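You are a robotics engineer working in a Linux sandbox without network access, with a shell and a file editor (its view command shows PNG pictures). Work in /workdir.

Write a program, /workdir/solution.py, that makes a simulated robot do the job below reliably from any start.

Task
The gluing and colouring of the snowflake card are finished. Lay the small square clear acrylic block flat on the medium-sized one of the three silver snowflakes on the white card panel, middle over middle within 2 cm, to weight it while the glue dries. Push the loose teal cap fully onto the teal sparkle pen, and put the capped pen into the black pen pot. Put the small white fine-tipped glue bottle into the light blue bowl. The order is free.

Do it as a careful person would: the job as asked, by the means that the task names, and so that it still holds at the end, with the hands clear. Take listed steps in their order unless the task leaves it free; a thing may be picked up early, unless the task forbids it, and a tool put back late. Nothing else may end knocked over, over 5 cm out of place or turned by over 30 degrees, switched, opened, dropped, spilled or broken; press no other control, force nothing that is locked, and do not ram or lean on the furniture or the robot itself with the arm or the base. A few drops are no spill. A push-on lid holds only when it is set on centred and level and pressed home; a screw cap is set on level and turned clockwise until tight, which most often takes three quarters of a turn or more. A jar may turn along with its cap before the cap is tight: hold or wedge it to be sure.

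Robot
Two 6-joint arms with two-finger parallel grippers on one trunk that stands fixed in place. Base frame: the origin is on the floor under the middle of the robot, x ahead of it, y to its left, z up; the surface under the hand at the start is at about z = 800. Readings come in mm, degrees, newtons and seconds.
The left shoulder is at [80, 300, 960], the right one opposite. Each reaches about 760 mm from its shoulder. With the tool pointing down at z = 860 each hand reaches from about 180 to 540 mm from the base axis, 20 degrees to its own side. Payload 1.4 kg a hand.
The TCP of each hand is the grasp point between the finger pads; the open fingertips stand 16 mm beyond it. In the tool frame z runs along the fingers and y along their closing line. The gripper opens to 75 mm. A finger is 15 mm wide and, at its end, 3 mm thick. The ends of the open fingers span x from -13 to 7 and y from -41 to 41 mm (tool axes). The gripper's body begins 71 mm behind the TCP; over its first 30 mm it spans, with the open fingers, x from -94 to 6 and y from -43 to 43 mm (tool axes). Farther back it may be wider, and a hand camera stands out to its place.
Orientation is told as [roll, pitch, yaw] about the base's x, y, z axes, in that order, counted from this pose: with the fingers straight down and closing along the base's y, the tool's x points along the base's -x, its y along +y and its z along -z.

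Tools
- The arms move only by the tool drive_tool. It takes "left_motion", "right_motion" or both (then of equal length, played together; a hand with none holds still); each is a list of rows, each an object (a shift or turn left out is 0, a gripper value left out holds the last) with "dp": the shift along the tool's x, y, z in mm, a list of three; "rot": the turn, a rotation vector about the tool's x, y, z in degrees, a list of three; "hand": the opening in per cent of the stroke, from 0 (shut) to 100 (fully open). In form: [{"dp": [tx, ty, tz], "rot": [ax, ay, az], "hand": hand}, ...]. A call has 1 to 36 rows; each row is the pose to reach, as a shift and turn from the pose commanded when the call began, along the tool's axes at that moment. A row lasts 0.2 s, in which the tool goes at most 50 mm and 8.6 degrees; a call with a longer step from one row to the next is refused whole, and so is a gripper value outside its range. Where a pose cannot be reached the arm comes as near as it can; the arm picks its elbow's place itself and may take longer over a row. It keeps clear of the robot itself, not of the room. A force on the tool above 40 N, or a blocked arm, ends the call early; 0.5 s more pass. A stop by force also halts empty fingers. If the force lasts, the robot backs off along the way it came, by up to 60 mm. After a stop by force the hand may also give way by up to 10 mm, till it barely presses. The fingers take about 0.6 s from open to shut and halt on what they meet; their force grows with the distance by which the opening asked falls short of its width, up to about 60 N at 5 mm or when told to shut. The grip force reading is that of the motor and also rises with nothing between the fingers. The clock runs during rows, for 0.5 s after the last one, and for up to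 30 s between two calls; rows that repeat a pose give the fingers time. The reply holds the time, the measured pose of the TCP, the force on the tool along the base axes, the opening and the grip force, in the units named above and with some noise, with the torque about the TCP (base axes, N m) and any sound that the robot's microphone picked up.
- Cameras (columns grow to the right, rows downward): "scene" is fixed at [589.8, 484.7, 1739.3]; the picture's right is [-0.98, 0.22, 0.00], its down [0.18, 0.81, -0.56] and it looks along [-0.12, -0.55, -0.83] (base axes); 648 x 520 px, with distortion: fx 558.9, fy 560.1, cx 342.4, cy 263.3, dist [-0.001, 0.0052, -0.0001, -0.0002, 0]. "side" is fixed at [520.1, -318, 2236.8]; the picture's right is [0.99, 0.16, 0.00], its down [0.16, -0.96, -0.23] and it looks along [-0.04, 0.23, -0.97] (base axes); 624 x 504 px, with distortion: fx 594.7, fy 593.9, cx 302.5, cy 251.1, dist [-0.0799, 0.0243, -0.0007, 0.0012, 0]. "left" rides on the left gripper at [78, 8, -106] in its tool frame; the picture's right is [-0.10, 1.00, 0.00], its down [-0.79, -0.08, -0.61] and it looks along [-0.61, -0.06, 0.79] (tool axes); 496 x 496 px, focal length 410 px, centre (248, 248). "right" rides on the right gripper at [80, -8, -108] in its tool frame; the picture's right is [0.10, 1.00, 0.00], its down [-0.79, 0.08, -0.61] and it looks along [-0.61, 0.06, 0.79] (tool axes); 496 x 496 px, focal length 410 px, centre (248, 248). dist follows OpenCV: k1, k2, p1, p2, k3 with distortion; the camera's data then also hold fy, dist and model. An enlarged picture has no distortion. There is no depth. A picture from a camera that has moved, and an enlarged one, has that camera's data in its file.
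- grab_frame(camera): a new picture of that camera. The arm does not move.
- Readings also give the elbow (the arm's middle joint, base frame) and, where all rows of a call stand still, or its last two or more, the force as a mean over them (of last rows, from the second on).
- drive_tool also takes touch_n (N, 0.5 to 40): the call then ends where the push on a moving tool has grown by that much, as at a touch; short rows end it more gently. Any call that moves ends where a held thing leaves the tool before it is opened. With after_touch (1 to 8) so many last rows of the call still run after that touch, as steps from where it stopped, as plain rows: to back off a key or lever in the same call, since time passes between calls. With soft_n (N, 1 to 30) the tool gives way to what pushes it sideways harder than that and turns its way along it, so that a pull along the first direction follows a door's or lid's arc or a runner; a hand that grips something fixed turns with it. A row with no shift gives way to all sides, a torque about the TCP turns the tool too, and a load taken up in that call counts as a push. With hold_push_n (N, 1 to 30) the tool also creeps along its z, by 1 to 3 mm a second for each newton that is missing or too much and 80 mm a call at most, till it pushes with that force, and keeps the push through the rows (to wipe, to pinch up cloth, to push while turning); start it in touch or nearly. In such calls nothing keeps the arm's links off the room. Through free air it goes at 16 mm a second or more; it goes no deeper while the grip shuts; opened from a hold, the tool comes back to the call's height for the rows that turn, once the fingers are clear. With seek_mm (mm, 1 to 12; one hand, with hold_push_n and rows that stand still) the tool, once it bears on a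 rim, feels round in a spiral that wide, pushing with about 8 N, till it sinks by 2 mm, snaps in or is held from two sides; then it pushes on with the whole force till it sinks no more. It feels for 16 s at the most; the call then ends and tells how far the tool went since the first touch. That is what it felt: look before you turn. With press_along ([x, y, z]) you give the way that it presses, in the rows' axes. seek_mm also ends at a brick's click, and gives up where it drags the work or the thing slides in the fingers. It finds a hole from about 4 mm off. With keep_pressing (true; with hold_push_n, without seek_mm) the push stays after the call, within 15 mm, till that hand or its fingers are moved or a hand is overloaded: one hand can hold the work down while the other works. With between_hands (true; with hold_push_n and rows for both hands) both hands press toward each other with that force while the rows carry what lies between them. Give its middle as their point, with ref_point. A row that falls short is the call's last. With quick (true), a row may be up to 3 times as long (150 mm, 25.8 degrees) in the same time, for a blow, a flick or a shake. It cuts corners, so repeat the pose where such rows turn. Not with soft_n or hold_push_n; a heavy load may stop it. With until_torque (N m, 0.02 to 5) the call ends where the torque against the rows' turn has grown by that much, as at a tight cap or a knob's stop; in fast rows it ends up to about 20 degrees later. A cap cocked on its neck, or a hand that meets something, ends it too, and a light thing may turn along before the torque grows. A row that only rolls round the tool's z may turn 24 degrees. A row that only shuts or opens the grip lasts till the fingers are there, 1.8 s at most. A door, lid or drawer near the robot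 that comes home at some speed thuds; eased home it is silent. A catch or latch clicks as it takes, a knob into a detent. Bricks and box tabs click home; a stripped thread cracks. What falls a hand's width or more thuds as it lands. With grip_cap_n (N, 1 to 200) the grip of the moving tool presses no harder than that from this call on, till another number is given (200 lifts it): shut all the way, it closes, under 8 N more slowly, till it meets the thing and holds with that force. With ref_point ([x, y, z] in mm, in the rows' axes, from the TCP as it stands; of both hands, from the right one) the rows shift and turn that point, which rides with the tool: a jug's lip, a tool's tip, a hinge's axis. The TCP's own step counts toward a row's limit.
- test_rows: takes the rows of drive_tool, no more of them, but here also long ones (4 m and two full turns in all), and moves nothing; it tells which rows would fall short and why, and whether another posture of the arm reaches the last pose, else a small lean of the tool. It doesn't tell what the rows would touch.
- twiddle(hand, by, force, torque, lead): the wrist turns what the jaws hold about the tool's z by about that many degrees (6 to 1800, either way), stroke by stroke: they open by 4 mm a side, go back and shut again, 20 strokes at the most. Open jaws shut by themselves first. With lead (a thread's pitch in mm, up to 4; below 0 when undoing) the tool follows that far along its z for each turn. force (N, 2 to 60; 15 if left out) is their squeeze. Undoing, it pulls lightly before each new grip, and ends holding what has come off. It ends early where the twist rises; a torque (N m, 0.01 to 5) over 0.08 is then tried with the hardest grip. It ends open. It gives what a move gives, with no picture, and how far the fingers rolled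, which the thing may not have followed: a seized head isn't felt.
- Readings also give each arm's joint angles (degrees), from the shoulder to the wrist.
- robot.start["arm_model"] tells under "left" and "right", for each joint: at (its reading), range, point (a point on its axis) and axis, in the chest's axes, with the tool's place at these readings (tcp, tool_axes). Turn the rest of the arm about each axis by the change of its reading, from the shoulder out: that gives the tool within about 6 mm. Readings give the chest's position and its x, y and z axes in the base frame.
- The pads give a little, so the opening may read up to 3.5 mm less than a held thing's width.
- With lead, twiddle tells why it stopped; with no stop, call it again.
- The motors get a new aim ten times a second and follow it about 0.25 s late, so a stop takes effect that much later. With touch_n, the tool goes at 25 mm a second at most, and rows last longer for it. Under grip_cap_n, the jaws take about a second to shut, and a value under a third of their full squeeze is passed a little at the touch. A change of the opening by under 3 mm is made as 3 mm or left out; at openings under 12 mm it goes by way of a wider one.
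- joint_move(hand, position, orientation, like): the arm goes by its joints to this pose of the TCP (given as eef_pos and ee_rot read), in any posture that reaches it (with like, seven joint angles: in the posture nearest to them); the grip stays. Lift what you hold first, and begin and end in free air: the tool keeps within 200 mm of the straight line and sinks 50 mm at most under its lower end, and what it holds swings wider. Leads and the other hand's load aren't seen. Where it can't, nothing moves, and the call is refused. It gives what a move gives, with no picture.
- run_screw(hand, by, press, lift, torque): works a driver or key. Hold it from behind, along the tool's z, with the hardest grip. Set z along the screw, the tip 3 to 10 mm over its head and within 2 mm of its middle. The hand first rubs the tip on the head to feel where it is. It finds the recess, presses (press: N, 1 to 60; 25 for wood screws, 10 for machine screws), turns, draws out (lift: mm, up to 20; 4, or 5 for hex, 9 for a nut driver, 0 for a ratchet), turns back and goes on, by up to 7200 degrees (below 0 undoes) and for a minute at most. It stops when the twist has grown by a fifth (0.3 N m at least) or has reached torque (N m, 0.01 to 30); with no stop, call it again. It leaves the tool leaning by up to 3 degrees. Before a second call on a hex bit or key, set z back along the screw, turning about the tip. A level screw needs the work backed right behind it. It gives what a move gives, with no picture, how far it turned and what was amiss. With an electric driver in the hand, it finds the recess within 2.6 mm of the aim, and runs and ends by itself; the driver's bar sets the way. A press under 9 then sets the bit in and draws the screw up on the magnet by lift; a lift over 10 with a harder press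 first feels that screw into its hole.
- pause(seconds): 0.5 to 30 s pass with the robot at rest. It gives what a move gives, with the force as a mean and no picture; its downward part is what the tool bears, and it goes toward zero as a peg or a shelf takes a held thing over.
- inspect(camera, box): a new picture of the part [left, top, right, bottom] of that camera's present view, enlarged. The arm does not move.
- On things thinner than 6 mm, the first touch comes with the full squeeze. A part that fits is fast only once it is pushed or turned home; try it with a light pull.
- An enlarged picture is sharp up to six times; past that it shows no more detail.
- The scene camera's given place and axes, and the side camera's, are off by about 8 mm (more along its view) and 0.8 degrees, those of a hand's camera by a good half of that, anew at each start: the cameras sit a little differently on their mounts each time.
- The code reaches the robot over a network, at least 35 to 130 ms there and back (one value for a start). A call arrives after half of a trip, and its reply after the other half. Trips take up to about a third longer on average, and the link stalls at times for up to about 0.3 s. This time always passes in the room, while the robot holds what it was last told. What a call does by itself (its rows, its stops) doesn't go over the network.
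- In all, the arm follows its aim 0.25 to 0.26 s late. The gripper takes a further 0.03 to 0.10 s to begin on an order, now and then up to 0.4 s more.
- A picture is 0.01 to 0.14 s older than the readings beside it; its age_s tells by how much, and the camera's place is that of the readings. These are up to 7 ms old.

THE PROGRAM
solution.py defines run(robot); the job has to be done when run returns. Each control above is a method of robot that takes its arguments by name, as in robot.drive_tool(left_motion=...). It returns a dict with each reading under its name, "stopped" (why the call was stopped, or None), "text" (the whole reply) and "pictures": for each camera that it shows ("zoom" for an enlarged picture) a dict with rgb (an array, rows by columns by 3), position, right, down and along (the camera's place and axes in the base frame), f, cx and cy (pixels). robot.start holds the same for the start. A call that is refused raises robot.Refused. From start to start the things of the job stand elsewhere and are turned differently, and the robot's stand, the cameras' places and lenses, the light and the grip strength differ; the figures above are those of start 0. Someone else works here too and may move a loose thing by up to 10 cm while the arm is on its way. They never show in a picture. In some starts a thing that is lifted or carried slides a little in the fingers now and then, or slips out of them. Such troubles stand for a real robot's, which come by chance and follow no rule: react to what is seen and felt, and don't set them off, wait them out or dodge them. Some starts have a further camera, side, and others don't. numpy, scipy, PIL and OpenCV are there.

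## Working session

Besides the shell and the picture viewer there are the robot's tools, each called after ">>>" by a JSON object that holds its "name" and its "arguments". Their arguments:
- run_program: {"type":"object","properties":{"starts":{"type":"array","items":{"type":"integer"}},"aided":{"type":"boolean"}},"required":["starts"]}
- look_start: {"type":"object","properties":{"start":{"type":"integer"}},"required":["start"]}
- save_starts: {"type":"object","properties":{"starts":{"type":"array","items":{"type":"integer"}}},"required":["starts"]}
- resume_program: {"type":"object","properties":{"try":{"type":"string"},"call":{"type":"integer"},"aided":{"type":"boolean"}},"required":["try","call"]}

Start 0 reads:
time: 0.0
left_eef_pos: [306.7, 300.6, 885.2]
left_ee_rot: [0.4, -0.3, -0.4]
left_force: [0.2, 0.0, 0.4]
left_ft_torque: [0.01, 0.02, 0.0]
left_grip_width: 74.9
left_gripper_force: 0.1
left_joint angles: [0.2, 7.8, 0.0, 118.3, 53.5, 90.4, -0.2]
left_elbow: [116.1, 299.8, 1222.1]
right_eef_pos: [397.3, -297.4, 884.2]
right_ee_rot: [0.4, 0.0, 0.5]
right_force: [-0.5, -0.6, 0.2]
right_ft_torque: [0.0, -0.01, -0.01]
right_grip_width: 74.9
right_gripper_force: 0.0
right_joint angles: [0.3, 26.8, 0.0, 93.3, 59.8, 89.6, -0.2]
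right_elbow: [199.1, -299.0, 1195.7]
chest position: [0.0, 0.0, 960.0]
chest axes: [[1.0, 0.0, 0.0], [0.0, 1.0, 0.0], [0.0, 0.0, 1.0]]
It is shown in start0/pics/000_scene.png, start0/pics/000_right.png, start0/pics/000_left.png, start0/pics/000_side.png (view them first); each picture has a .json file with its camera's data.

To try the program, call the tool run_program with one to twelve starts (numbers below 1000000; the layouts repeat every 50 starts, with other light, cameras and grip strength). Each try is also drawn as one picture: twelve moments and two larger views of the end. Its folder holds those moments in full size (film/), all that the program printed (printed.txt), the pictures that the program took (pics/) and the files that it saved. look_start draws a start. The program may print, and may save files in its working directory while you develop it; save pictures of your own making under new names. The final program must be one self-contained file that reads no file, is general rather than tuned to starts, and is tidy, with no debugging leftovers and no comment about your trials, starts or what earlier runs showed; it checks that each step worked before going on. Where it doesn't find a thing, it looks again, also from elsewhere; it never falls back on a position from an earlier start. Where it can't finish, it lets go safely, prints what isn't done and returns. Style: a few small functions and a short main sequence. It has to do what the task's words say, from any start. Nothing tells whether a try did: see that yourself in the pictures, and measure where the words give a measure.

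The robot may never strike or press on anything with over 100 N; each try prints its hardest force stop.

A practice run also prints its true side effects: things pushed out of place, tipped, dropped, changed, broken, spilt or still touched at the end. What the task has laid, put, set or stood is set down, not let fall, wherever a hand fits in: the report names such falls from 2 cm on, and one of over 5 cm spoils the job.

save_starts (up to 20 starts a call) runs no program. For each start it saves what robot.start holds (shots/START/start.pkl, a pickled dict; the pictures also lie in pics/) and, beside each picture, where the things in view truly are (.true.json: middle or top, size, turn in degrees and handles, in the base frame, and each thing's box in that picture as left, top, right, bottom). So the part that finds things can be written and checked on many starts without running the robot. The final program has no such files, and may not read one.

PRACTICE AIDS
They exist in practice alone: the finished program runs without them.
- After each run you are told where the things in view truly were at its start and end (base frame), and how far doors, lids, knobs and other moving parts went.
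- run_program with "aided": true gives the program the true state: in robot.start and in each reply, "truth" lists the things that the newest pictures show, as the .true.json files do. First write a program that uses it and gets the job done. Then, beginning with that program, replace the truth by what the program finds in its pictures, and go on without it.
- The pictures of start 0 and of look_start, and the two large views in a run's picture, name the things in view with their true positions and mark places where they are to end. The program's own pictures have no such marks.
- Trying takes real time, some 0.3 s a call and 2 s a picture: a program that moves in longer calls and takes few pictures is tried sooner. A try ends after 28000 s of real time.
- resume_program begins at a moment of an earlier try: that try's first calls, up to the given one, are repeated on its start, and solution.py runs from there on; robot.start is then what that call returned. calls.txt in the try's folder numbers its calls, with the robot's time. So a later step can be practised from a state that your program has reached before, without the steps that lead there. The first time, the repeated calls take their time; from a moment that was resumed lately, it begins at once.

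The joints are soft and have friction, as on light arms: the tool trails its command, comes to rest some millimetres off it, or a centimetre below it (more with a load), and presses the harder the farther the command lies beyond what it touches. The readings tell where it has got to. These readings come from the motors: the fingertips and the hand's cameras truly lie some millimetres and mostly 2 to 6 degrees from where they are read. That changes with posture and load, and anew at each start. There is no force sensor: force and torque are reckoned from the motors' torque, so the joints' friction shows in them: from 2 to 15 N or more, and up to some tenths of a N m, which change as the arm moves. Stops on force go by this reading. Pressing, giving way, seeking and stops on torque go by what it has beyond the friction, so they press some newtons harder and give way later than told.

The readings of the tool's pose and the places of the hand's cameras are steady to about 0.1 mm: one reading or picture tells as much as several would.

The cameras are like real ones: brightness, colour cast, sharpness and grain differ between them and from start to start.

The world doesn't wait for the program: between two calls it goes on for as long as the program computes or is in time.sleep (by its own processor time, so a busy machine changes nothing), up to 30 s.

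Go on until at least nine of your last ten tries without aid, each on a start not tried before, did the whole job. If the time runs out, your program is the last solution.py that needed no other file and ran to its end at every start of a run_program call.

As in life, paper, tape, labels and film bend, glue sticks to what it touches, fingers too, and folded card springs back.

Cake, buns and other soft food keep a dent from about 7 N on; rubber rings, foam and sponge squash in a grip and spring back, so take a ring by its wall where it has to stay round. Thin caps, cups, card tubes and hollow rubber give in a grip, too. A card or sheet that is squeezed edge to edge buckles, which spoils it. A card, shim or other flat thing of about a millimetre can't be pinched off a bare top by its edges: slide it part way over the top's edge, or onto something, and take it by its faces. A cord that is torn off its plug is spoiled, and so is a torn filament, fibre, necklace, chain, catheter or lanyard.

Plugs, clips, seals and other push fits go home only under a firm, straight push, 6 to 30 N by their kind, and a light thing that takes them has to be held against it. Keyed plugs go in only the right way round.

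```bash
cd /workdir; ls -laR . | head -50; cat start0/pics/*.json; nproc; free -g; python3 -V; pip list 2>/dev/null | head -80
```

```text
.:
total 16
drwxr-xr-x  4 agent agent 4096 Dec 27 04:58 .
drwxr-xr-x 22 root  root  4096 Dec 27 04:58 ..
drwxr-xr-x  2 agent agent 4096 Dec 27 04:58 pics
drwxr-xr-x  3 agent agent 4096 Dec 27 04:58 start0

./pics:
total 8
drwxr-xr-x 2 agent agent 4096 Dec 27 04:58 .
drwxr-xr-x 4 agent agent 4096 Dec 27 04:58 ..

./start0:
total 12
drwxr-xr-x 3 agent agent 4096 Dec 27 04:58 .
drwxr-xr-x 4 agent agent 4096 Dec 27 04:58 ..
drwxr-xr-x 2 agent agent 4096 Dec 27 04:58 pics

./start0/pics:
total 1596
drwxr-xr-x 2 agent agent   4096 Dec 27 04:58 .
drwxr-xr-x 3 agent agent   4096 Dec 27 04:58 ..
-rw-r--r-- 1 agent agent    194 Jan  1  1970 000_left.json
-rw-r--r-- 1 agent agent 297469 Jan  1  1970 000_left.png
-rw-r--r-- 1 agent agent    193 Jan  1  1970 000_right.json
-rw-r--r-- 1 agent agent 271508 Jan  1  1970 000_right.png
-rw-r--r-- 1 agent agent    275 Jan  1  1970 000_scene.json
-rw-r--r-- 1 agent agent 522839 Jan  1  1970 000_scene.png
-rw-r--r-- 1 agent agent    274 Jan  1  1970 000_side.json
-rw-r--r-- 1 agent agent 508797 Jan  1  1970 000_side.png
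{"position": [227.6, 307.6, 989.9], "right": [0.1046, 0.9945, 0.007], "down": [0.7827, -0.0867, 0.6163], "along": [0.6136, -0.059, -0.7874], "f": 409.5, "cx": 248.0, "cy": 248.0, "age_s": 0.048}{"position": [317.7, -307.5, 991.3], "right": [-0.1067, 0.9943, 0.0059], "down": [0.7859, 0.0807, 0.6132], "along": [0.6091, 0.07, -0.7899], "f": 409.5, "cx": 248.0, "cy": 248.0, "age_s": 0.05}{"position": [589.8, 484.7, 1739.3], "right": [-0.9762, 0.2169, 0.0], "down": [0.1792, 0.8065, -0.5635], "along": [-0.1222, -0.5501, -0.8261], "f": 558.9, "cx": 342.4, "cy": 263.3, "fy": 560.1, "dist": [-0.001, 0.0052, -0.0001, -0.0002, 0], "model": "radial", "age_s": 0.037}{"position": [520.1, -318.0, 2236.8], "right": [0.987, 0.1607, 0.0], "down": [0.1563, -0.9599, -0.2327], "along": [-0.0374, 0.2297, -0.9725], "f": 594.7, "cx": 302.5, "cy": 251.1, "fy": 593.9, "dist": [-0.0799, 0.0243, -0.0007, 0.0012, 0], "model": "radial", "age_s": 0.043}2
               total        used        free      shared  buff/cache   available
Mem:               3           0           3           0           0           3
Swap:              0           0           0
Python 3.13.15
```

View /workdir/start0/pics/000_scene.png

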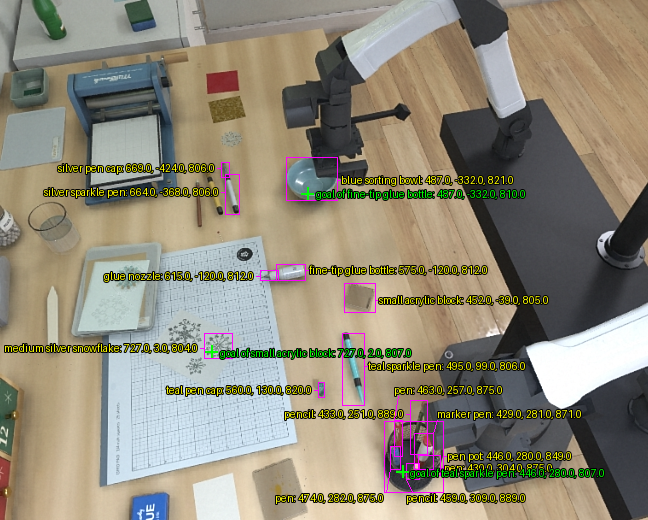

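View /workdir/start0/pics/000_right.png

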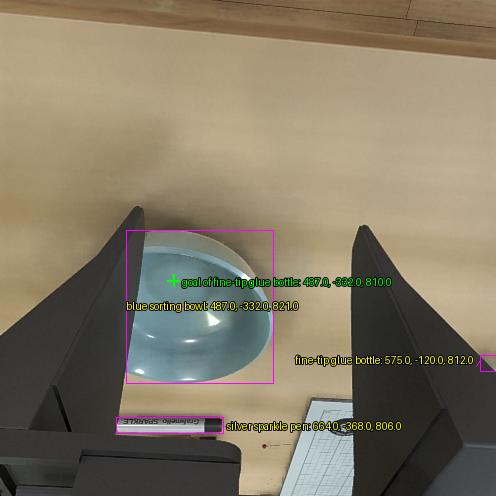

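View /workdir/start0/pics/000_left.png

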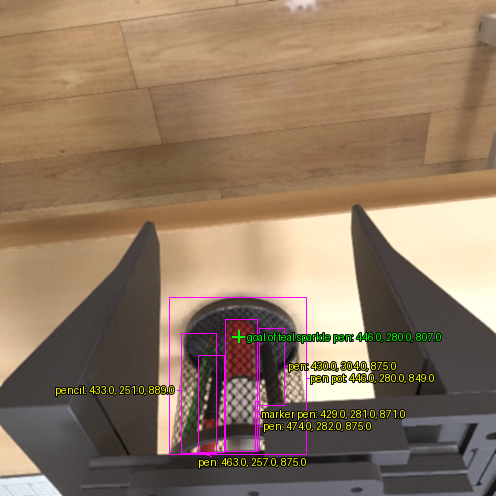

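View /workdir/start0/pics/000_side.png

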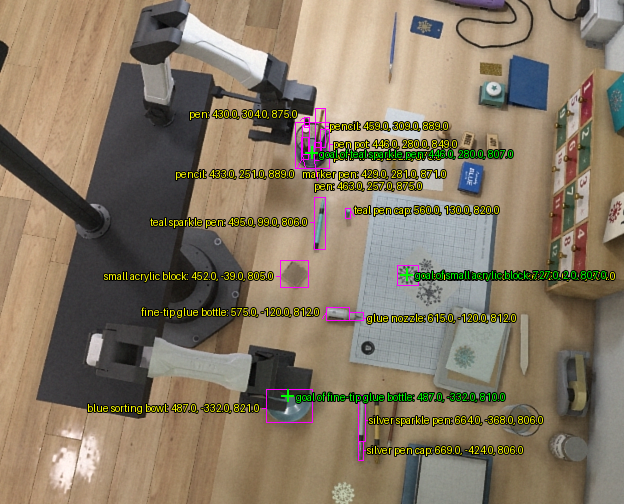

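>>> {"name": "save_starts", "arguments": {"starts": [0,1,2,3,4,5,6,7,8,9,10,11,12,13,14,15,16,17,18,19]}}

```text
shots/0: start.pkl, pics/000_scene.true.json, pics/000_right.true.json, pics/000_left.true.json, pics/000_side.true.json
shots/1: start.pkl, pics/000_scene.true.json, pics/000_right.true.json, pics/000_left.true.json, pics/000_side.true.json
shots/2: start.pkl, pics/000_scene.true.json, pics/000_right.true.json, pics/000_left.true.json, pics/000_side.true.json
shots/3: start.pkl, pics/000_scene.true.json, pics/000_right.true.json, pics/000_left.true.json, pics/000_side.true.json
shots/4: start.pkl, pics/000_scene.true.json, pics/000_right.true.json, pics/000_left.true.json, pics/000_side.true.json
shots/5: start.pkl, pics/000_scene.true.json, pics/000_right.true.json, pics/000_left.true.json, pics/000_side.true.json
shots/6: start.pkl, pics/000_scene.true.json, pics/000_right.true.json, pics/000_left.true.json, pics/000_side.true.json
shots/7: start.pkl, pics/000_scene.true.json, pics/000_right.true.json, pics/000_left.true.json, pics/000_side.true.json
shots/8: start.pkl, pics/000_scene.true.json, pics/000_right.true.json, pics/000_left.true.json, pics/000_side.true.json
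shots/9: start.pkl, pics/000_scene.true.json, pics/000_right.true.json, pics/000_left.true.json, pics/000_side.true.json
shots/10: start.pkl, pics/000_scene.true.json, pics/000_right.true.json, pics/000_left.true.json, pics/000_side.true.json
shots/11: start.pkl, pics/000_scene.true.json, pics/000_right.true.json, pics/000_left.true.json, pics/000_side.true.json
shots/12: start.pkl, pics/000_scene.true.json, pics/000_right.true.json, pics/000_left.true.json, pics/000_side.true.json
shots/13: start.pkl, pics/000_scene.true.json, pics/000_right.true.json, pics/000_left.true.json, pics/000_side.true.json
shots/14: start.pkl, pics/000_scene.true.json, pics/000_right.true.json, pics/000_left.true.json, pics/000_side.true.json
shots/15: start.pkl, pics/000_scene.true.json, pics/000_right.true.json, pics/000_left.true.json, pics/000_side.true.json
shots/16: start.pkl, pics/000_scene.true.json, pics/000_right.true.json, pics/000_left.true.json, pics/000_side.true.json
shots/17: start.pkl, pics/000_scene.true.json, pics/000_right.true.json, pics/000_left.true.json, pics/000_side.true.json
shots/18: start.pkl, pics/000_scene.true.json, pics/000_right.true.json, pics/000_left.true.json, pics/000_side.true.json
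shots/19: start.pkl, pics/000_scene.true.json, pics/000_right.true.json, pics/000_left.true.json, pics/000_side.true.json
```

```bash
cd /workdir; ls shots/0 shots/0/pics; cat shots/0/pics/000_scene.true.json; echo; python3 -c "
import pickle
d=pickle.load(open('shots/0/start.pkl','rb'))
for k,v in d.items():
    if k=='pictures':
        for c,p in v.items(): print(c,{a:(b if a!='rgb' else b.shape) for a,b in p.items()})
    else: print(k,':',v)
import numpy,scipy,cv2,PIL
print(numpy.__version__,scipy.__version__,cv2.__version__,PIL.__version__)
"
```

```text
shots/0:
pics
start.pkl

shots/0/pics:
000_left.json
000_left.png
000_left.true.json
000_right.json
000_right.png
000_right.true.json
000_scene.json
000_scene.png
000_scene.true.json
000_side.json
000_side.png
000_side.true.json
{"time_s": 0.0, "things": [{"name": "small acrylic block", "centre": [452.0, -39.0, 805.0], "size": [48.0, 48.0, 10.0], "yaw": -28.0, "tilt": 0, "foot_top_z": [800.0, 810.0], "box": [344, 283, 375, 312]}, {"name": "medium silver snowflake", "centre": [727.0, 3.0, 804.0], "size": [50.0, 50.0, 0.0], "yaw": -88.0, "tilt": 0, "foot_top_z": [804.0, 804.0], "box": [204, 333, 232, 358]}, {"name": "teal sparkle pen", "centre": [495.0, 99.0, 806.0], "size": [11.0, 11.0, 139.0], "yaw": -90.0, "tilt": 90, "foot_top_z": [800.0, 811.0], "box": [342, 333, 364, 405]}, {"name": "pen pot", "centre": [446.0, 280.0, 849.0], "size": [80.0, 80.0, 98.0], "yaw": 5.0, "tilt": 0, "foot_top_z": [800.0, 898.0], "box": [384, 421, 443, 492]}, {"name": "fine-tip glue bottle", "centre": [575.0, -120.0, 812.0], "size": [24.0, 24.0, 61.0], "yaw": -90.0, "tilt": 90, "foot_top_z": [800.0, 824.0], "box": [276, 264, 305, 280]}, {"name": "blue sorting bowl", "centre": [487.0, -332.0, 821.0], "size": [110.0, 107.0, 41.0], "yaw":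 37.0, "tilt": 0, "foot_top_z": [800.0, 841.0], "box": [286, 157, 337, 200]}, {"name": "pen", "centre": [430.0, 304.0, 875.0], "size": [142.0, 12.0, 10.0], "yaw": -59.0, "tilt": 91, "foot_top_z": [803.0, 946.0], "box": [418, 455, 440, 475]}, {"name": "marker pen", "centre": [429.0, 281.0, 871.0], "size": [135.0, 20.0, 18.0], "yaw": 112.0, "tilt": 90, "foot_top_z": [804.0, 939.0], "box": [414, 433, 433, 469]}, {"name": "pencil", "centre": [433.0, 251.0, 889.0], "size": [172.0, 8.0, 8.0], "yaw": 67.0, "tilt": 83, "foot_top_z": [803.0, 975.0], "box": [410, 400, 427, 454]}, {"name": "pencil", "centre": [459.0, 309.0, 889.0], "size": [172.0, 8.0, 8.0], "yaw": -114.0, "tilt": 96, "foot_top_z": [803.0, 975.0], "box": [406, 463, 419, 479]}, {"name": "pen", "centre": [463.0, 257.0, 875.0], "size": [142.0, 12.0, 10.0], "yaw": 125.0, "tilt": 83, "foot_top_z": [803.0, 946.0], "box": [394, 420, 402, 456]}, {"name": "pen", "centre": [474.0, 282.0, 875.0], "size": [142.0, 12.0, 10.0], "yaw": -173.0, "tilt": 97, "foot_top_z": [803.0, 946.0], "box": [390, 446, 400, 469]}, {"name": "silver sparkle pen", "centre": [664.0, -368.0, 806.0], "size": [11.0, 11.0, 139.0], "yaw": 95.0, "tilt": 90, "foot_top_z": [800.0, 811.0], "box": [225, 174, 239, 214]}, {"name": "glue nozzle", "centre": [615.0, -120.0, 812.0], "size": [18.0, 18.0, 33.0], "yaw": -90.0, "tilt": 90, "foot_top_z": [803.0, 821.0], "box": [260, 270, 278, 280]}, {"name": "silver pen cap", "centre": [669.0, -424.0, 806.0], "size": [11.0, 11.0, 40.0], "yaw": 95.0, "tilt": 90, "foot_top_z": [800.0, 811.0], "box": [221, 162, 229, 177]}, {"name": "teal pen cap", "centre": [560.0, 130.0, 820.0], "size": [11.0, 11.0, 40.0], "yaw": -90.0, "tilt": 0, "foot_top_z": [800.0, 840.0], "box": [318, 382, 324, 397]}]}
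stopped : None
text : time: 0.0
left_eef_pos: [306.7, 300.6, 885.2]
left_ee_rot: [0.4, -0.3, -0.4]
left_force: [0.2, 0.0, 0.4]
left_ft_torque: [0.01, 0.02, 0.0]
left_grip_width: 74.9
left_gripper_force: 0.1
left_joint angles: [0.2, 7.8, 0.0, 118.3, 53.5, 90.4, -0.2]
left_elbow: [116.1, 299.8, 1222.1]
right_eef_pos: [397.3, -297.4, 884.2]
right_ee_rot: [0.4, 0.0, 0.5]
right_force: [-0.5, -0.6, 0.2]
right_ft_torque: [0.0, -0.01, -0.01]
right_grip_width: 74.9
right_gripper_force: 0.0
right_joint angles: [0.3, 26.8, 0.0, 93.3, 59.8, 89.6, -0.2]
right_elbow: [199.1, -299.0, 1195.7]
chest position: [0.0, 0.0, 960.0]
chest axes: [[1.0, 0.0, 0.0], [0.0, 1.0, 0.0], [0.0, 0.0, 1.0]]
time : 0.0
left_eef_pos : [306.7, 300.6, 885.2]
left_ee_rot : [0.4, -0.3, -0.4]
left_force : [0.2, 0.0, 0.4]
left_ft_torque : [0.01, 0.02, 0.0]
left_grip_width : 74.9
left_gripper_force : 0.1
left_joint angles : [0.2, 7.8, 0.0, 118.3, 53.5, 90.4, -0.2]
left_elbow : [116.1, 299.8, 1222.1]
right_eef_pos : [397.3, -297.4, 884.2]
right_ee_rot : [0.4, 0.0, 0.5]
right_force : [-0.5, -0.6, 0.2]
right_ft_torque : [0.0, -0.01, -0.01]
right_grip_width : 74.9
right_gripper_force : 0.0
right_joint angles : [0.3, 26.8, 0.0, 93.3, 59.8, 89.6, -0.2]
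right_elbow : [199.1, -299.0, 1195.7]
chest position : [0.0, 0.0, 960.0]
chest axes : [[1.0, 0.0, 0.0], [0.0, 1.0, 0.0], [0.0, 0.0, 1.0]]
scene {'position': array([ 589.8,  484.7, 1739.3]), 'right': array([-0.9762,  0.2169,  0.    ]), 'down': array([ 0.1792,  0.8065, -0.5635]), 'along': array([-0.1222, -0.5501, -0.8261]), 'f': 558.9, 'cx': 342.4, 'cy': 263.3, 'fy': 560.1, 'dist': array([-0.001 ,  0.0052, -0.0001, -0.0002,  0.    ]), 'model': 'radial', 'age_s': 0.037, 'rgb': (520, 648, 3)}
right {'position': array([ 317.7, -307.5,  991.3]), 'right': array([-0.1067,  0.9943,  0.0059]), 'down': array([0.7859, 0.0807, 0.6132]), 'along': array([ 0.6091,  0.07  , -0.7899]), 'f': 409.5, 'cx': 248.0, 'cy': 248.0, 'age_s': 0.05, 'rgb': (496, 496, 3)}
left {'position': array([227.6, 307.6, 989.9]), 'right': array([0.1046, 0.9945, 0.007 ]), 'down': array([ 0.7827, -0.0867,  0.6163]), 'along': array([ 0.6136, -0.059 , -0.7874]), 'f': 409.5, 'cx': 248.0, 'cy': 248.0, 'age_s': 0.048, 'rgb': (496, 496, 3)}
side {'position': array([ 520.1, -318. , 2236.8]), 'right': array([0.987 , 0.1607, 0.    ]), 'down': array([ 0.1563, -0.9599, -0.2327]), 'along': array([-0.0374,  0.2297, -0.9725]), 'f': 594.7, 'cx': 302.5, 'cy': 251.1, 'fy': 593.9, 'dist': array([-0.0799,  0.0243, -0.0007,  0.0012,  0.    ]), 'model': 'radial', 'age_s': 0.043, 'rgb': (504, 624, 3)}
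arm_model : {'left': {'at': [0.2, 7.82, 0.0, 118.32, 53.51, 90.43, -0.23], 'range': [[-148.0, 173.0], [-88.0, 118.0], [0.0, 0.0], [2.0, 175.0], [-88.0, 88.0], [2.0, 178.0], [-118.0, 118.0]], 'point': [[60.0, 300.0, -40.9], [80.0, 299.9, 0.0], [80.0, 299.9, 0.0], [115.9, 299.8, 261.5], [349.2, 299.0, 165.5], [389.1, 298.9, 91.7], [349.8, 299.3, 56.2]], 'axis': [[0.0, 0.0, -1.0], [0.0034, 1.0, 0.0], [0.0, 0.0, 0.0], [0.0034, 1.0, 0.0], [0.0034, 1.0, 0.0], [1.0, -0.0034, 0.0061], [-0.0061, -0.0074, 1.0]], 'slides': [False, False, False, False, False, False, False], 'tcp': [306.6, 300.6, -75.0], 'tool_axes': [[-1.0, 0.0074, -0.006], [0.0074, 0.9999, 0.0075], [0.0061, 0.0074, -1.0]]}, 'right': {'at': [0.26, 26.84, 0.0, 93.28, 59.84, 89.58, -0.24], 'range': [[-148.0, 173.0], [-88.0, 118.0], [0.0, 0.0], [2.0, 175.0], [-88.0, 88.0], [2.0, 178.0], [-118.0, 118.0]], 'point': [[60.0, -300.0, -40.9], [80.0, -299.9, 0.0], [80.0, -299.9, 0.0], [199.2, -299.3, 235.6], [441.2, -298.2, 164.5], [480.8, -298.1, 90.6], [441.3, -298.0, 55.2]], 'axis': [[0.0, 0.0, 1.0], [-0.0046, 1.0, 0.0], [0.0, 0.0, 0.0], [-0.0046, 1.0, 0.0], [-0.0046, 1.0, 0.0], [-1.0, -0.0046, -0.0008], [0.0007, 0.0074, -1.0]], 'slides': [False, False, False, False, False, False, False], 'tcp': [397.4, -297.4, -75.8], 'tool_axes': [[-1.0, -0.0088, -0.0008], [-0.0088, 0.9999, 0.0074], [0.0007, 0.0074, -1.0]]}}
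2.3.5 1.16.1 4.12.0 12.3.0
```

>>> {"name": "save_starts", "arguments": {"starts": [20,21,22,23,24,25,26,27,28,29,30,31,32,33,34,35,36,37,38,39]}}

```text
shots/20: start.pkl, pics/000_scene.true.json, pics/000_right.true.json, pics/000_left.true.json, pics/000_side.true.json
shots/21: start.pkl, pics/000_scene.true.json, pics/000_right.true.json, pics/000_left.true.json, pics/000_side.true.json
shots/22: start.pkl, pics/000_scene.true.json, pics/000_right.true.json, pics/000_left.true.json, pics/000_side.true.json
shots/23: start.pkl, pics/000_scene.true.json, pics/000_right.true.json, pics/000_left.true.json, pics/000_side.true.json
shots/24: start.pkl, pics/000_scene.true.json, pics/000_right.true.json, pics/000_left.true.json, pics/000_side.true.json
shots/25: start.pkl, pics/000_scene.true.json, pics/000_right.true.json, pics/000_left.true.json, pics/000_side.true.json
shots/26: start.pkl, pics/000_scene.true.json, pics/000_right.true.json, pics/000_left.true.json, pics/000_side.true.json
shots/27: start.pkl, pics/000_scene.true.json, pics/000_right.true.json, pics/000_left.true.json, pics/000_side.true.json
shots/28: start.pkl, pics/000_scene.true.json, pics/000_right.true.json, pics/000_left.true.json, pics/000_side.true.json
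shots/29: start.pkl, pics/000_scene.true.json, pics/000_right.true.json, pics/000_left.true.json, pics/000_side.true.json
shots/30: start.pkl, pics/000_scene.true.json, pics/000_right.true.json, pics/000_left.true.json, pics/000_side.true.json
shots/31: start.pkl, pics/000_scene.true.json, pics/000_right.true.json, pics/000_left.true.json, pics/000_side.true.json
shots/32: start.pkl, pics/000_scene.true.json, pics/000_right.true.json, pics/000_left.true.json, pics/000_side.true.json
shots/33: start.pkl, pics/000_scene.true.json, pics/000_right.true.json, pics/000_left.true.json, pics/000_side.true.json
shots/34: start.pkl, pics/000_scene.true.json, pics/000_right.true.json, pics/000_left.true.json, pics/000_side.true.json
shots/35: start.pkl, pics/000_scene.true.json, pics/000_right.true.json, pics/000_left.true.json, pics/000_side.true.json
shots/36: start.pkl, pics/000_scene.true.json, pics/000_right.true.json, pics/000_left.true.json, pics/000_side.true.json
shots/37: start.pkl, pics/000_scene.true.json, pics/000_right.true.json, pics/000_left.true.json, pics/000_side.true.json
shots/38: start.pkl, pics/000_scene.true.json, pics/000_right.true.json, pics/000_left.true.json, pics/000_side.true.json
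shots/39: start.pkl, pics/000_scene.true.json, pics/000_right.true.json, pics/000_left.true.json, pics/000_side.true.json
```

```bash
cd /workdir; mkdir -p dev v; cat > dev/summ.py <<'E'
import json,pickle,glob,sys,os
def truth(s):
    T={}
    for f in sorted(glob.glob(f'/workdir/shots/{s}/pics/*.true.json')):
        for t in json.load(open(f))['things']:
            if t['name'] in('pen','pencil','marker pen'): T.setdefault('inpot',{})[tuple(t['centre'])]=t
            else: T[t['name']]=t
    return T
if __name__=='__main__':
  names=set()
  for s in range(0,20):
    T=truth(s); d=pickle.load(open(f'/workdir/shots/{s}/start.pkl','rb'))
    names|=set(T)
    o=f'{s} {"S" if "side" in d["pictures"] else "-"} '
    for n,k in [('small acrylic block','blk'),('medium silver snowflake','fl'),('teal sparkle pen','pen'),('teal pen cap','cap'),('pen pot','pot'),('fine-tip glue bottle','glue'),('blue sorting bowl','bowl')]:
        t=T.get(n)
        o+=f" {k}:"+(f"{t['centre'][0]:.0f},{t['centre'][1]:.0f},{t['centre'][2]:.0f}/{t['yaw']:.0f}/{t['tilt']:.0f}" if t else 'None')
    print(o, len(T.get('inpot',[])))
  print(names)
E
python3 dev/summ.py
```

```text
0 S  blk:452,-39,805/-28/0 fl:727,3,804/-88/0 pen:495,99,806/-90/90 cap:560,130,820/-90/0 pot:446,280,849/5/0 glue:575,-120,812/-90/90 bowl:487,-332,821/37/0 6
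1 S  blk:462,-12,805/119/0 fl:627,53,804/-88/0 pen:395,149,806/-90/90 cap:460,180,820/-90/0 pot:455,393,849/-88/0 glue:475,-70,812/-90/90 bowl:311,-175,821/-164/0 6
2 S  blk:472,-49,805/103/0 fl:727,3,804/-88/0 pen:495,99,806/-90/90 cap:560,130,820/-90/0 pot:505,321,849/-76/0 glue:575,-120,812/-90/90 bowl:576,-382,821/98/0 6
3 S  blk:481,-26,805/19/0 fl:727,3,804/-88/0 pen:495,99,806/-90/90 cap:560,130,820/-90/0 pot:453,313,849/66/0 glue:575,-120,812/-90/90 bowl:520,-359,821/-27/0 6
4 S  blk:459,-67,805/144/0 fl:677,-47,804/-88/0 pen:445,49,806/-90/90 cap:510,80,820/-90/0 pot:396,241,849/-92/0 glue:525,-170,812/-90/90 bowl:413,-270,821/-154/0 6
5 S  blk:505,-4,805/43/0 fl:727,53,804/-88/0 pen:495,149,806/-90/90 cap:560,180,820/-90/0 pot:445,312,849/27/0 glue:575,-70,812/-90/90 bowl:451,-131,821/-5/0 6
6 S  blk:410,17,805/-105/0 fl:677,53,804/-88/0 pen:445,149,806/-90/90 cap:510,180,820/-90/0 pot:485,399,849/38/0 glue:525,-70,812/-90/90 bowl:457,-246,821/-7/0 6
7 S  blk:555,7,805/-149/0 fl:727,53,804/-88/0 pen:495,149,806/-90/90 cap:560,180,820/-90/0 pot:447,400,849/48/0 glue:575,-70,812/-90/90 bowl:410,-198,821/97/0 6
8 S  blk:530,-54,805/-123/0 fl:677,-47,804/-88/0 pen:445,49,806/-90/90 cap:None pot:365,198,849/73/0 glue:525,-170,812/-90/90 bowl:456,-297,821/37/0 6
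9 S  blk:426,-55,805/38/0 fl:577,-47,804/-88/0 pen:345,49,806/-90/90 cap:None pot:328,264,849/49/0 glue:425,-170,812/-90/90 bowl:406,-373,821/-137/0 6
10 S  blk:565,-58,805/146/0 fl:727,3,804/-88/0 pen:495,99,806/-90/90 cap:560,130,820/-90/0 pot:525,237,849/120/0 glue:575,-120,812/-90/90 bowl:470,-232,821/153/0 6
11 S  blk:492,82,805/-117/0 fl:727,103,804/-88/0 pen:495,199,806/-90/90 cap:560,230,820/-90/0 pot:424,323,849/-99/0 glue:575,-20,812/-90/90 bowl:455,-242,821/102/0 6
12 S  blk:423,-63,805/-100/0 fl:627,3,804/-88/0 pen:395,99,806/-90/90 cap:460,130,820/-90/0 pot:350,259,849/78/0 glue:475,-120,812/-90/90 bowl:442,-214,821/168/0 6
13 S  blk:413,16,805/103/0 fl:677,53,804/-88/0 pen:445,149,806/-90/90 cap:510,180,820/-90/0 pot:465,303,849/-109/0 glue:525,-70,812/-90/90 bowl:375,-249,821/-54/0 6
14 S  blk:517,0,805/-52/0 fl:677,-47,804/-88/0 pen:445,49,806/-90/90 cap:510,80,820/-90/0 pot:403,256,849/-120/0 glue:525,-170,812/-90/90 bowl:484,-342,821/94/0 6
15 S  blk:532,-19,805/152/0 fl:727,3,804/-88/0 pen:495,99,806/-90/90 cap:560,130,820/-90/0 pot:491,377,849/125/0 glue:575,-120,812/-90/90 bowl:440,-333,821/72/0 6
16 S  blk:526,-96,805/8/0 fl:677,-47,804/-88/0 pen:445,49,806/-90/90 cap:510,80,820/-90/0 pot:374,235,849/-42/0 glue:525,-170,812/-90/90 bowl:485,-263,821/-174/0 6
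17 S  blk:503,108,805/-76/0 fl:677,53,804/-88/0 pen:445,149,806/-90/90 cap:510,180,820/-90/0 pot:459,315,849/-40/0 glue:525,-70,812/-90/90 bowl:367,-214,821/139/0 6
18 S  blk:452,110,805/-46/0 fl:627,53,804/-88/0 pen:395,149,806/-90/90 cap:460,180,820/-90/0 pot:394,325,849/103/0 glue:475,-70,812/-90/90 bowl:417,-237,821/9/0 6
19 S  blk:452,-12,805/69/0 fl:627,3,804/-88/0 pen:395,99,806/-90/90 cap:460,130,820/-90/0 pot:380,329,849/-158/0 glue:475,-120,812/-90/90 bowl:433,-360,821/-144/0 6
{'cream note card', 'medium silver snowflake', 'small acrylic block', 'silver sparkle pen', 'pen pot', 'fine-tip glue bottle', 'gold sparkle pen', 'blue sorting bowl', 'glue nozzle', 'silver pen cap', 'teal pen cap', 'teal sparkle pen', 'white background card', 'inpot', 'large acrylic block'}
```

```bash
cd /workdir; cat > dev/mont.py <<'E'
import pickle,sys,numpy as np,cv2
def load(s): return pickle.load(open(f'/workdir/shots/{s}/start.pkl','rb'))
def grid(ims,cols,w=None):
    H=max(i.shape[0] for i in ims);W=max(i.shape[1] for i in ims)
    rows=(len(ims)+cols-1)//cols
    G=np.zeros((H*rows,W*cols,3),np.uint8)
    for k,i in enumerate(ims):
        if i.ndim==2: i=np.dstack([i]*3)
        G[k//cols*H:k//cols*H+i.shape[0],k%cols*W:k%cols*W+i.shape[1]]=i
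    if w: G=cv2.resize(G,(w,int(G.shape[0]*w/G.shape[1])),interpolation=cv2.INTER_AREA)
    return G
def save(p,im): cv2.imwrite(p,np.ascontiguousarray(im[...,::-1]) if im.ndim==3 else im)
E
python3 - <<'E'
import sys; sys.path.insert(0,'/workdir/dev')
from mont import *
from summ import truth
save('/workdir/v/a.png',grid([load(s)['pictures']['scene']['rgb'] for s in (1,4,8,9,11,18)],3))
for s in range(40):
    d=load(s);p=d['pictures']['scene']
    T=truth(s)
    print(s,'S' if 'side' in d['pictures'] else '-',p['position'],p['along'].round(2),p['rgb'].shape[:2],round(p['f']),d['left_eef_pos'],d['right_eef_pos'],T['teal sparkle pen']['centre'] if 'teal sparkle pen' in T else None)
E
```

```text
0 S [ 589.8  484.7 1739.3] [-0.12 -0.55 -0.83] (520, 648) 559 [306.7, 300.6, 885.2] [397.3, -297.4, 884.2] [495.0, 99.0, 806.0]
1 S [ 857.3  322.  1661.5] [-0.6  -0.21 -0.77] (520, 648) 573 [305.9, 300.3, 884.9] [397.1, -300.7, 884.8] [395.0, 149.0, 806.0]
2 S [1071.8  -91.8 1708.2] [-0.59  0.06 -0.81] (520, 648) 562 [305.5, 298.2, 887.0] [398.2, -298.1, 884.4] [495.0, 99.0, 806.0]
3 S [ 518.9  732.8 1517.5] [-0.14 -0.78 -0.62] (520, 648) 582 [305.3, 298.1, 884.2] [398.0, -296.9, 883.2] [495.0, 99.0, 806.0]
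4 S [ 912.7  196.2 1703.2] [-0.57 -0.19 -0.8 ] (520, 648) 616 [497.2, 299.3, 886.3] [397.9, -299.8, 884.3] [445.0, 49.0, 806.0]
5 S [ 746.2  708.9 1456.8] [-0.3  -0.77 -0.57] (520, 648) 713 [308.4, 300.3, 885.2] [397.5, -297.5, 884.5] [495.0, 149.0, 806.0]
6 S [ 662.5  670.2 1603.2] [-0.32 -0.62 -0.72] (520, 648) 553 [305.1, 302.5, 884.7] [395.9, -301.0, 884.5] [445.0, 149.0, 806.0]
7 S [ 990.1  555.9 1524.3] [-0.65 -0.46 -0.61] (520, 648) 665 [307.2, 299.7, 885.1] [393.7, -297.4, 884.4] [495.0, 149.0, 806.0]
8 S [ 760.3 -676.5 1478.1] [-0.41  0.68 -0.6 ] (520, 648) 524 [396.7, 302.3, 885.4] [397.0, -300.3, 884.4] [445.0, 49.0, 806.0]
9 S [ 845.5 -252.3 1756.6] [-0.57  0.2  -0.8 ] (520, 648) 578 [397.7, 302.2, 885.5] [397.0, -301.0, 883.9] [345.0, 49.0, 806.0]
10 S [ 959.3 -382.  1561.6] [-0.6   0.41 -0.68] (520, 648) 568 [306.2, 302.2, 885.3] [398.3, -299.2, 884.6] [495.0, 99.0, 806.0]
11 S [ 922.9 -175.2 1713. ] [-0.57  0.2  -0.8 ] (520, 648) 537 [496.9, 300.8, 880.8] [396.8, -301.9, 884.5] [495.0, 199.0, 806.0]
12 S [ 947.8  226.8 1608.6] [-0.64 -0.22 -0.74] (520, 648) 656 [397.0, 298.4, 885.8] [396.7, -301.0, 884.2] [395.0, 99.0, 806.0]
13 S [ 806.3  596.9 1505.3] [-0.45 -0.66 -0.6 ] (520, 648) 663 [306.1, 299.4, 884.3] [394.2, -300.6, 884.3] [445.0, 149.0, 806.0]
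14 S [ 629.9 -659.6 1632. ] [-0.25  0.63 -0.73] (520, 648) 488 [496.7, 301.0, 865.3] [397.6, -300.0, 884.6] [445.0, 49.0, 806.0]
15 S [1035.  -861.  1706.6] [-0.51  0.63 -0.58] (520, 648) 730 [308.5, 302.7, 884.7] [397.6, -297.0, 882.4] [495.0, 99.0, 806.0]
16 S [ 912.5 -141.2 1713.6] [-0.57  0.14 -0.81] (520, 648) 524 [497.9, 300.4, 872.4] [398.0, -300.9, 884.5] [445.0, 49.0, 806.0]
17 S [ 918.1 -393.2 1556.5] [-0.59  0.48 -0.65] (520, 648) 606 [308.2, 300.4, 890.5] [399.1, -300.4, 888.0] [445.0, 149.0, 806.0]
18 S [ 905.6 -198.3 1640.1] [-0.61  0.27 -0.74] (520, 648) 564 [498.2, 303.2, 873.4] [398.5, -299.8, 885.5] [395.0, 149.0, 806.0]
19 S [ 891.8 -497.4 1621.6] [-0.58  0.43 -0.7 ] (520, 648) 522 [498.1, 301.4, 873.1] [399.3, -299.4, 884.4] [395.0, 99.0, 806.0]
20 S [ 796.9  487.1 1702.2] [-0.41 -0.48 -0.78] (520, 648) 590 [396.7, 302.4, 884.9] [398.0, -301.6, 884.2] [445.0, 199.0, 806.0]
21 S [ 898.6 -867.8 1621.2] [-0.42  0.73 -0.53] (520, 648) 730 [497.7, 302.8, 877.6] [397.9, -297.9, 884.0] [395.0, 99.0, 806.0]
22 S [ 933.1  329.7 1714.2] [-0.61 -0.17 -0.77] (520, 648) 623 [398.3, 301.2, 885.3] [397.7, -303.0, 884.6] [395.0, 199.0, 806.0]
23 S [ 584.9  570.5 1672. ] [-0.23 -0.54 -0.81] (520, 648) 525 [306.6, 301.7, 884.6] [398.6, -297.6, 874.5] [445.0, 149.0, 806.0]
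24 S [ 801.  1231.3 2061. ] [-0.24 -0.72 -0.65] (520, 648) 730 [305.9, 302.2, 884.8] [397.1, -300.5, 884.1] [495.0, 99.0, 806.0]
25 S [1034.9 -207.8 1608.2] [-0.61  0.29 -0.74] (520, 648) 618 [396.4, 296.8, 887.5] [394.5, -299.9, 885.0] [495.0, 149.0, 806.0]
26 S [ 846.2  582.9 1581.4] [-0.52 -0.56 -0.65] (520, 648) 616 [305.2, 300.9, 886.4] [397.5, -298.9, 884.5] [495.0, 99.0, 806.0]
27 S [ 963.3  353.8 1556.4] [-0.64 -0.37 -0.68] (520, 648) 639 [306.0, 300.8, 885.2] [394.0, -299.8, 884.4] [445.0, 99.0, 806.0]
28 S [ 766.3  564.4 1701.7] [-0.44 -0.49 -0.75] (520, 648) 622 [398.0, 300.4, 885.1] [397.9, -297.3, 884.5] [495.0, 199.0, 806.0]
29 S [ 736.6  693.9 1474.6] [-0.28 -0.78 -0.56] (520, 648) 684 [306.2, 300.0, 885.2] [399.4, -297.7, 884.7] [495.0, 99.0, 806.0]
30 S [ 858.2 -831.6 1919.9] [-0.38  0.58 -0.72] (520, 648) 670 [497.6, 301.2, 875.1] [397.8, -299.5, 884.4] [445.0, 49.0, 806.0]
31 S [ 954.   438.  1648.6] [-0.62 -0.28 -0.74] (520, 648) 617 [397.1, 299.6, 886.3] [398.3, -300.4, 885.4] [445.0, 199.0, 806.0]
32 S [ 493.9 -558.7 1699.9] [-0.02  0.6  -0.8 ] (520, 648) 462 [306.3, 300.3, 885.9] [398.6, -299.6, 884.5] [495.0, 99.0, 806.0]
33 S [ 755.9 -762.1 1438.9] [-0.34  0.75 -0.57] (520, 648) 502 [306.5, 300.4, 884.6] [393.9, -300.1, 884.5] [495.0, 99.0, 806.0]
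34 S [ 960.6   -6.1 1632. ] [-0.65  0.04 -0.76] (520, 648) 575 [498.0, 299.6, 871.5] [397.8, -303.4, 884.4] [395.0, 149.0, 806.0]
35 S [ 629.   488.9 1702.2] [-0.18 -0.54 -0.82] (520, 648) 551 [308.0, 299.0, 885.0] [398.0, -303.3, 884.4] [495.0, 149.0, 806.0]
36 S [ 902.6  619.  1428.9] [-0.52 -0.68 -0.51] (520, 648) 730 [306.7, 300.5, 884.7] [393.8, -300.8, 884.7] [495.0, 99.0, 806.0]
37 S [1004.4  336.8 1630.5] [-0.62 -0.32 -0.72] (520, 648) 633 [304.2, 300.0, 886.4] [398.2, -296.8, 884.4] [495.0, 99.0, 806.0]
38 S [ 728.2  690.3 1491.2] [-0.26 -0.75 -0.61] (520, 648) 605 [306.4, 299.7, 885.6] [397.4, -300.9, 884.7] [495.0, 199.0, 806.0]
39 S [ 866.2 -110.1 1675. ] [-0.56  0.18 -0.81] (520, 648) 568 [497.6, 297.8, 876.9] [397.5, -302.1, 884.5] [395.0, 149.0, 806.0]
```

View /workdir/v/a.png

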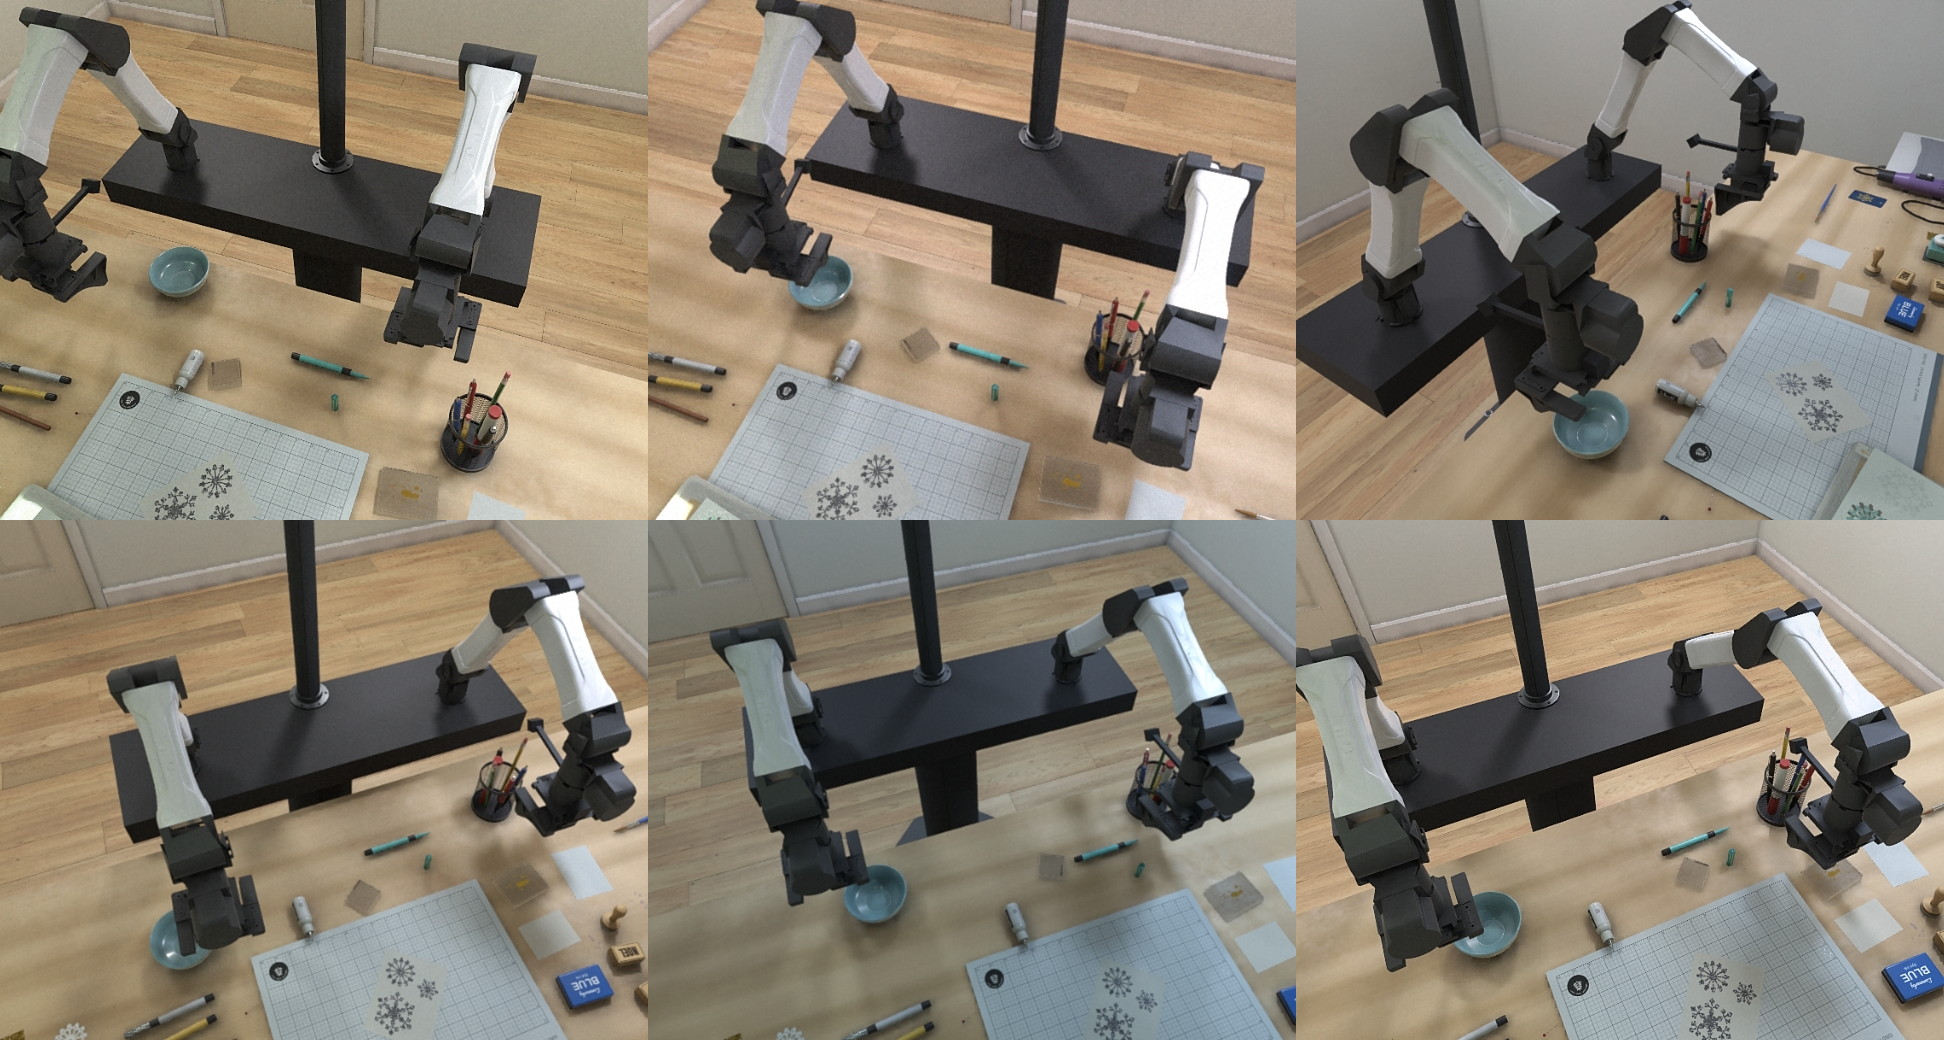

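```bash
cd /workdir; cat > solution.py <<'E'
import numpy as np, cv2, pickle
def proj(p,X):
    d=np.array(X,float)-p['position']
    z=d@p['along']
    return np.array([p['cx']+p['f']*(d@p['right'])/z,p['cy']+p['f']*(d@p['down'])/z]),z
def run(robot):
    s=robot.start
    print(s['truth'] if isinstance(s['truth'],str) else type(s['truth']), str(s['truth'])[:600])
    T=s['truth']
    if isinstance(T,dict): T=T.get('things',T)
    T={t['name']:t for t in T}
    out={}
    for n,r in [('teal pen cap',60),('teal sparkle pen',90),('pen pot',130),('fine-tip glue bottle',70),('small acrylic block',60),('medium silver snowflake',110),('L',190)]:
        X=T[n]['centre'] if n!='L' else np.array(s['right_eef_pos'])+[0,0,80]
        for cam in ('scene','side'):
            p=s['pictures'][cam]
            uv,z=proj(p,X); h=r*p['f']/z
            try:
                o=robot.inspect(camera=cam,box=[int(max(0,uv[0]-h)),int(max(0,uv[1]-h)),int(min(p['rgb'].shape[1],uv[0]+h)),int(min(p['rgb'].shape[0],uv[1]+h))])
                q=o['pictures']['zoom']; out[n,cam]=q
                print(n,cam,q['rgb'].shape,q['f'],q['cx'],q['cy'],o['time'],list(o['pictures']))
            except robot.Refused as e: print(e)
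    print(o['text'])
    pickle.dump(out,open('z.pkl','wb'))
    print(dir(robot))
E
```

```text
(no output)
```

>>> {"name": "run_program", "arguments": {"starts": [3], "aided": true}}

```text
start 3: the program crashed; ended at 0 s after 1 calls; force stops 0; side effects: none; picture: runs/003_start3/film.png
truly, at the start (base frame, mm): small acrylic block middle [481.0, -26.0, 805.0], turned 19.0 degrees; medium silver snowflake middle [727.0, 3.0, 804.0], turned -88.0 degrees; teal sparkle pen middle [495.0, 99.0, 806.0], turned -90.0 degrees; pen pot middle [453.0, 313.0, 849.0], turned 66.0 degrees; fine-tip glue bottle middle [575.0, -120.0, 812.0], turned -90.0 degrees; blue sorting bowl middle [520.0, -359.0, 821.0], turned -27.0 degrees; pen middle [425.0, 311.0, 875.0], turned 2.0 degrees; pencil middle [434.0, 339.0, 889.0], turned -53.0 degrees; marker pen middle [444.0, 299.0, 871.0], turned 172.0 degrees; pen middle [465.0, 338.0, 875.0], turned -112.0 degrees; pencil middle [472.0, 287.0, 889.0], turned 128.0 degrees; pen middle [481.0, 317.0, 875.0], turned -174.0 degrees; silver sparkle pen middle [664.0, -368.0, 806.0], turned 95.0 degrees; glue nozzle middle [615.0, -120.0, 812.0], turned -90.0 degrees; silver pen cap middle [669.0, -424.0, 806.0], turned 95.0 degrees; teal pen cap middle [560.0, 130.0, 820.0], turned -90.0 degrees
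truly, at the end (base frame, mm): small acrylic block middle [481.0, -26.0, 805.0], turned 19.0 degrees; medium silver snowflake middle [727.0, 3.0, 804.0], turned -88.0 degrees; teal sparkle pen middle [495.0, 99.0, 806.0], turned -90.0 degrees; pen pot middle [453.0, 313.0, 849.0], turned 66.0 degrees; fine-tip glue bottle middle [575.0, -120.0, 812.0], turned -90.0 degrees; blue sorting bowl middle [520.0, -359.0, 821.0], turned -27.0 degrees; pen middle [425.0, 311.0, 875.0], turned 2.0 degrees; pencil middle [434.0, 339.0, 889.0], turned -53.0 degrees; marker pen middle [444.0, 299.0, 871.0], turned 172.0 degrees; pen middle [465.0, 338.0, 875.0], turned -112.0 degrees; pencil middle [472.0, 287.0, 889.0], turned 128.0 degrees; pen middle [481.0, 317.0, 875.0], turned -174.0 degrees; silver sparkle pen middle [664.0, -368.0, 806.0], turned 95.0 degrees; glue nozzle middle [615.0, -120.0, 812.0], turned -90.0 degrees; silver pen cap middle [669.0, -424.0, 806.0], turned 95.0 degrees; teal pen cap middle [560.0, 130.0, 820.0], turned -90.0 degrees
<class 'list'> [{'name': 'small acrylic block', 'centre': [481.0, -26.0, 805.0], 'size': [48.0, 48.0, 10.0], 'yaw': 19.0, 'tilt': 0, 'foot_top_z': [800.0, 810.0]}, {'name': 'medium silver snowflake', 'centre': [727.0, 3.0, 804.0], 'size': [50.0, 50.0, 0.0], 'yaw': -88.0, 'tilt': 0, 'foot_top_z': [804.0, 804.0]}, {'name': 'teal sparkle pen', 'centre': [495.0, 99.0, 806.0], 'size': [11.0, 11.0, 139.0], 'yaw': -90.0, 'tilt': 90, 'foot_top_z': [800.0, 811.0]}, {'name': 'pen pot', 'centre': [453.0, 313.0, 849.0], 'size': [80.0, 80.0, 98.0], 'yaw': 66.0, 'tilt': 0, 'foot_top_z': [800.0, 898.0]}, {'name': 'fine-tip
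Traceback (most recent call last):
  File "solution.py", line 21, in run
    print(n,cam,q['rgb'].shape,q['f'],q['cx'],q['cy'],o['time'],list(o['pictures']))
                                                      ~^^^^^^^^
KeyError: 'time'
```

```bash
cd /workdir; sed -i "s/,o\['time'\],list/,list(o),list/; /print(s\['truth'\] if/d; s/    print(dir(robot))//" solution.py; sed -i "s/print(n,cam,q.*/pass/" solution.py; ls runs/003_start3 runs/003_start3/*
```

```text
runs/003_start3/calls.txt
runs/003_start3/film.png
runs/003_start3/printed.txt
runs/003_start3/solution.py

runs/003_start3:
calls.txt
film
film.png
pics
printed.txt
solution.py

runs/003_start3/film:
00_0s.png
01_0s.png
02_0s.png
03_0s.png
04_0s.png
05_0s.png
06_0s.png
07_0s.png
08_0s.png
09_0s.png
10_0s.png
11_0s.png

runs/003_start3/pics:
000_left.json
000_left.png
000_right.json
000_right.png
000_scene.json
000_scene.png
000_side.json
000_side.png
001_zoom.json
001_zoom.png
```

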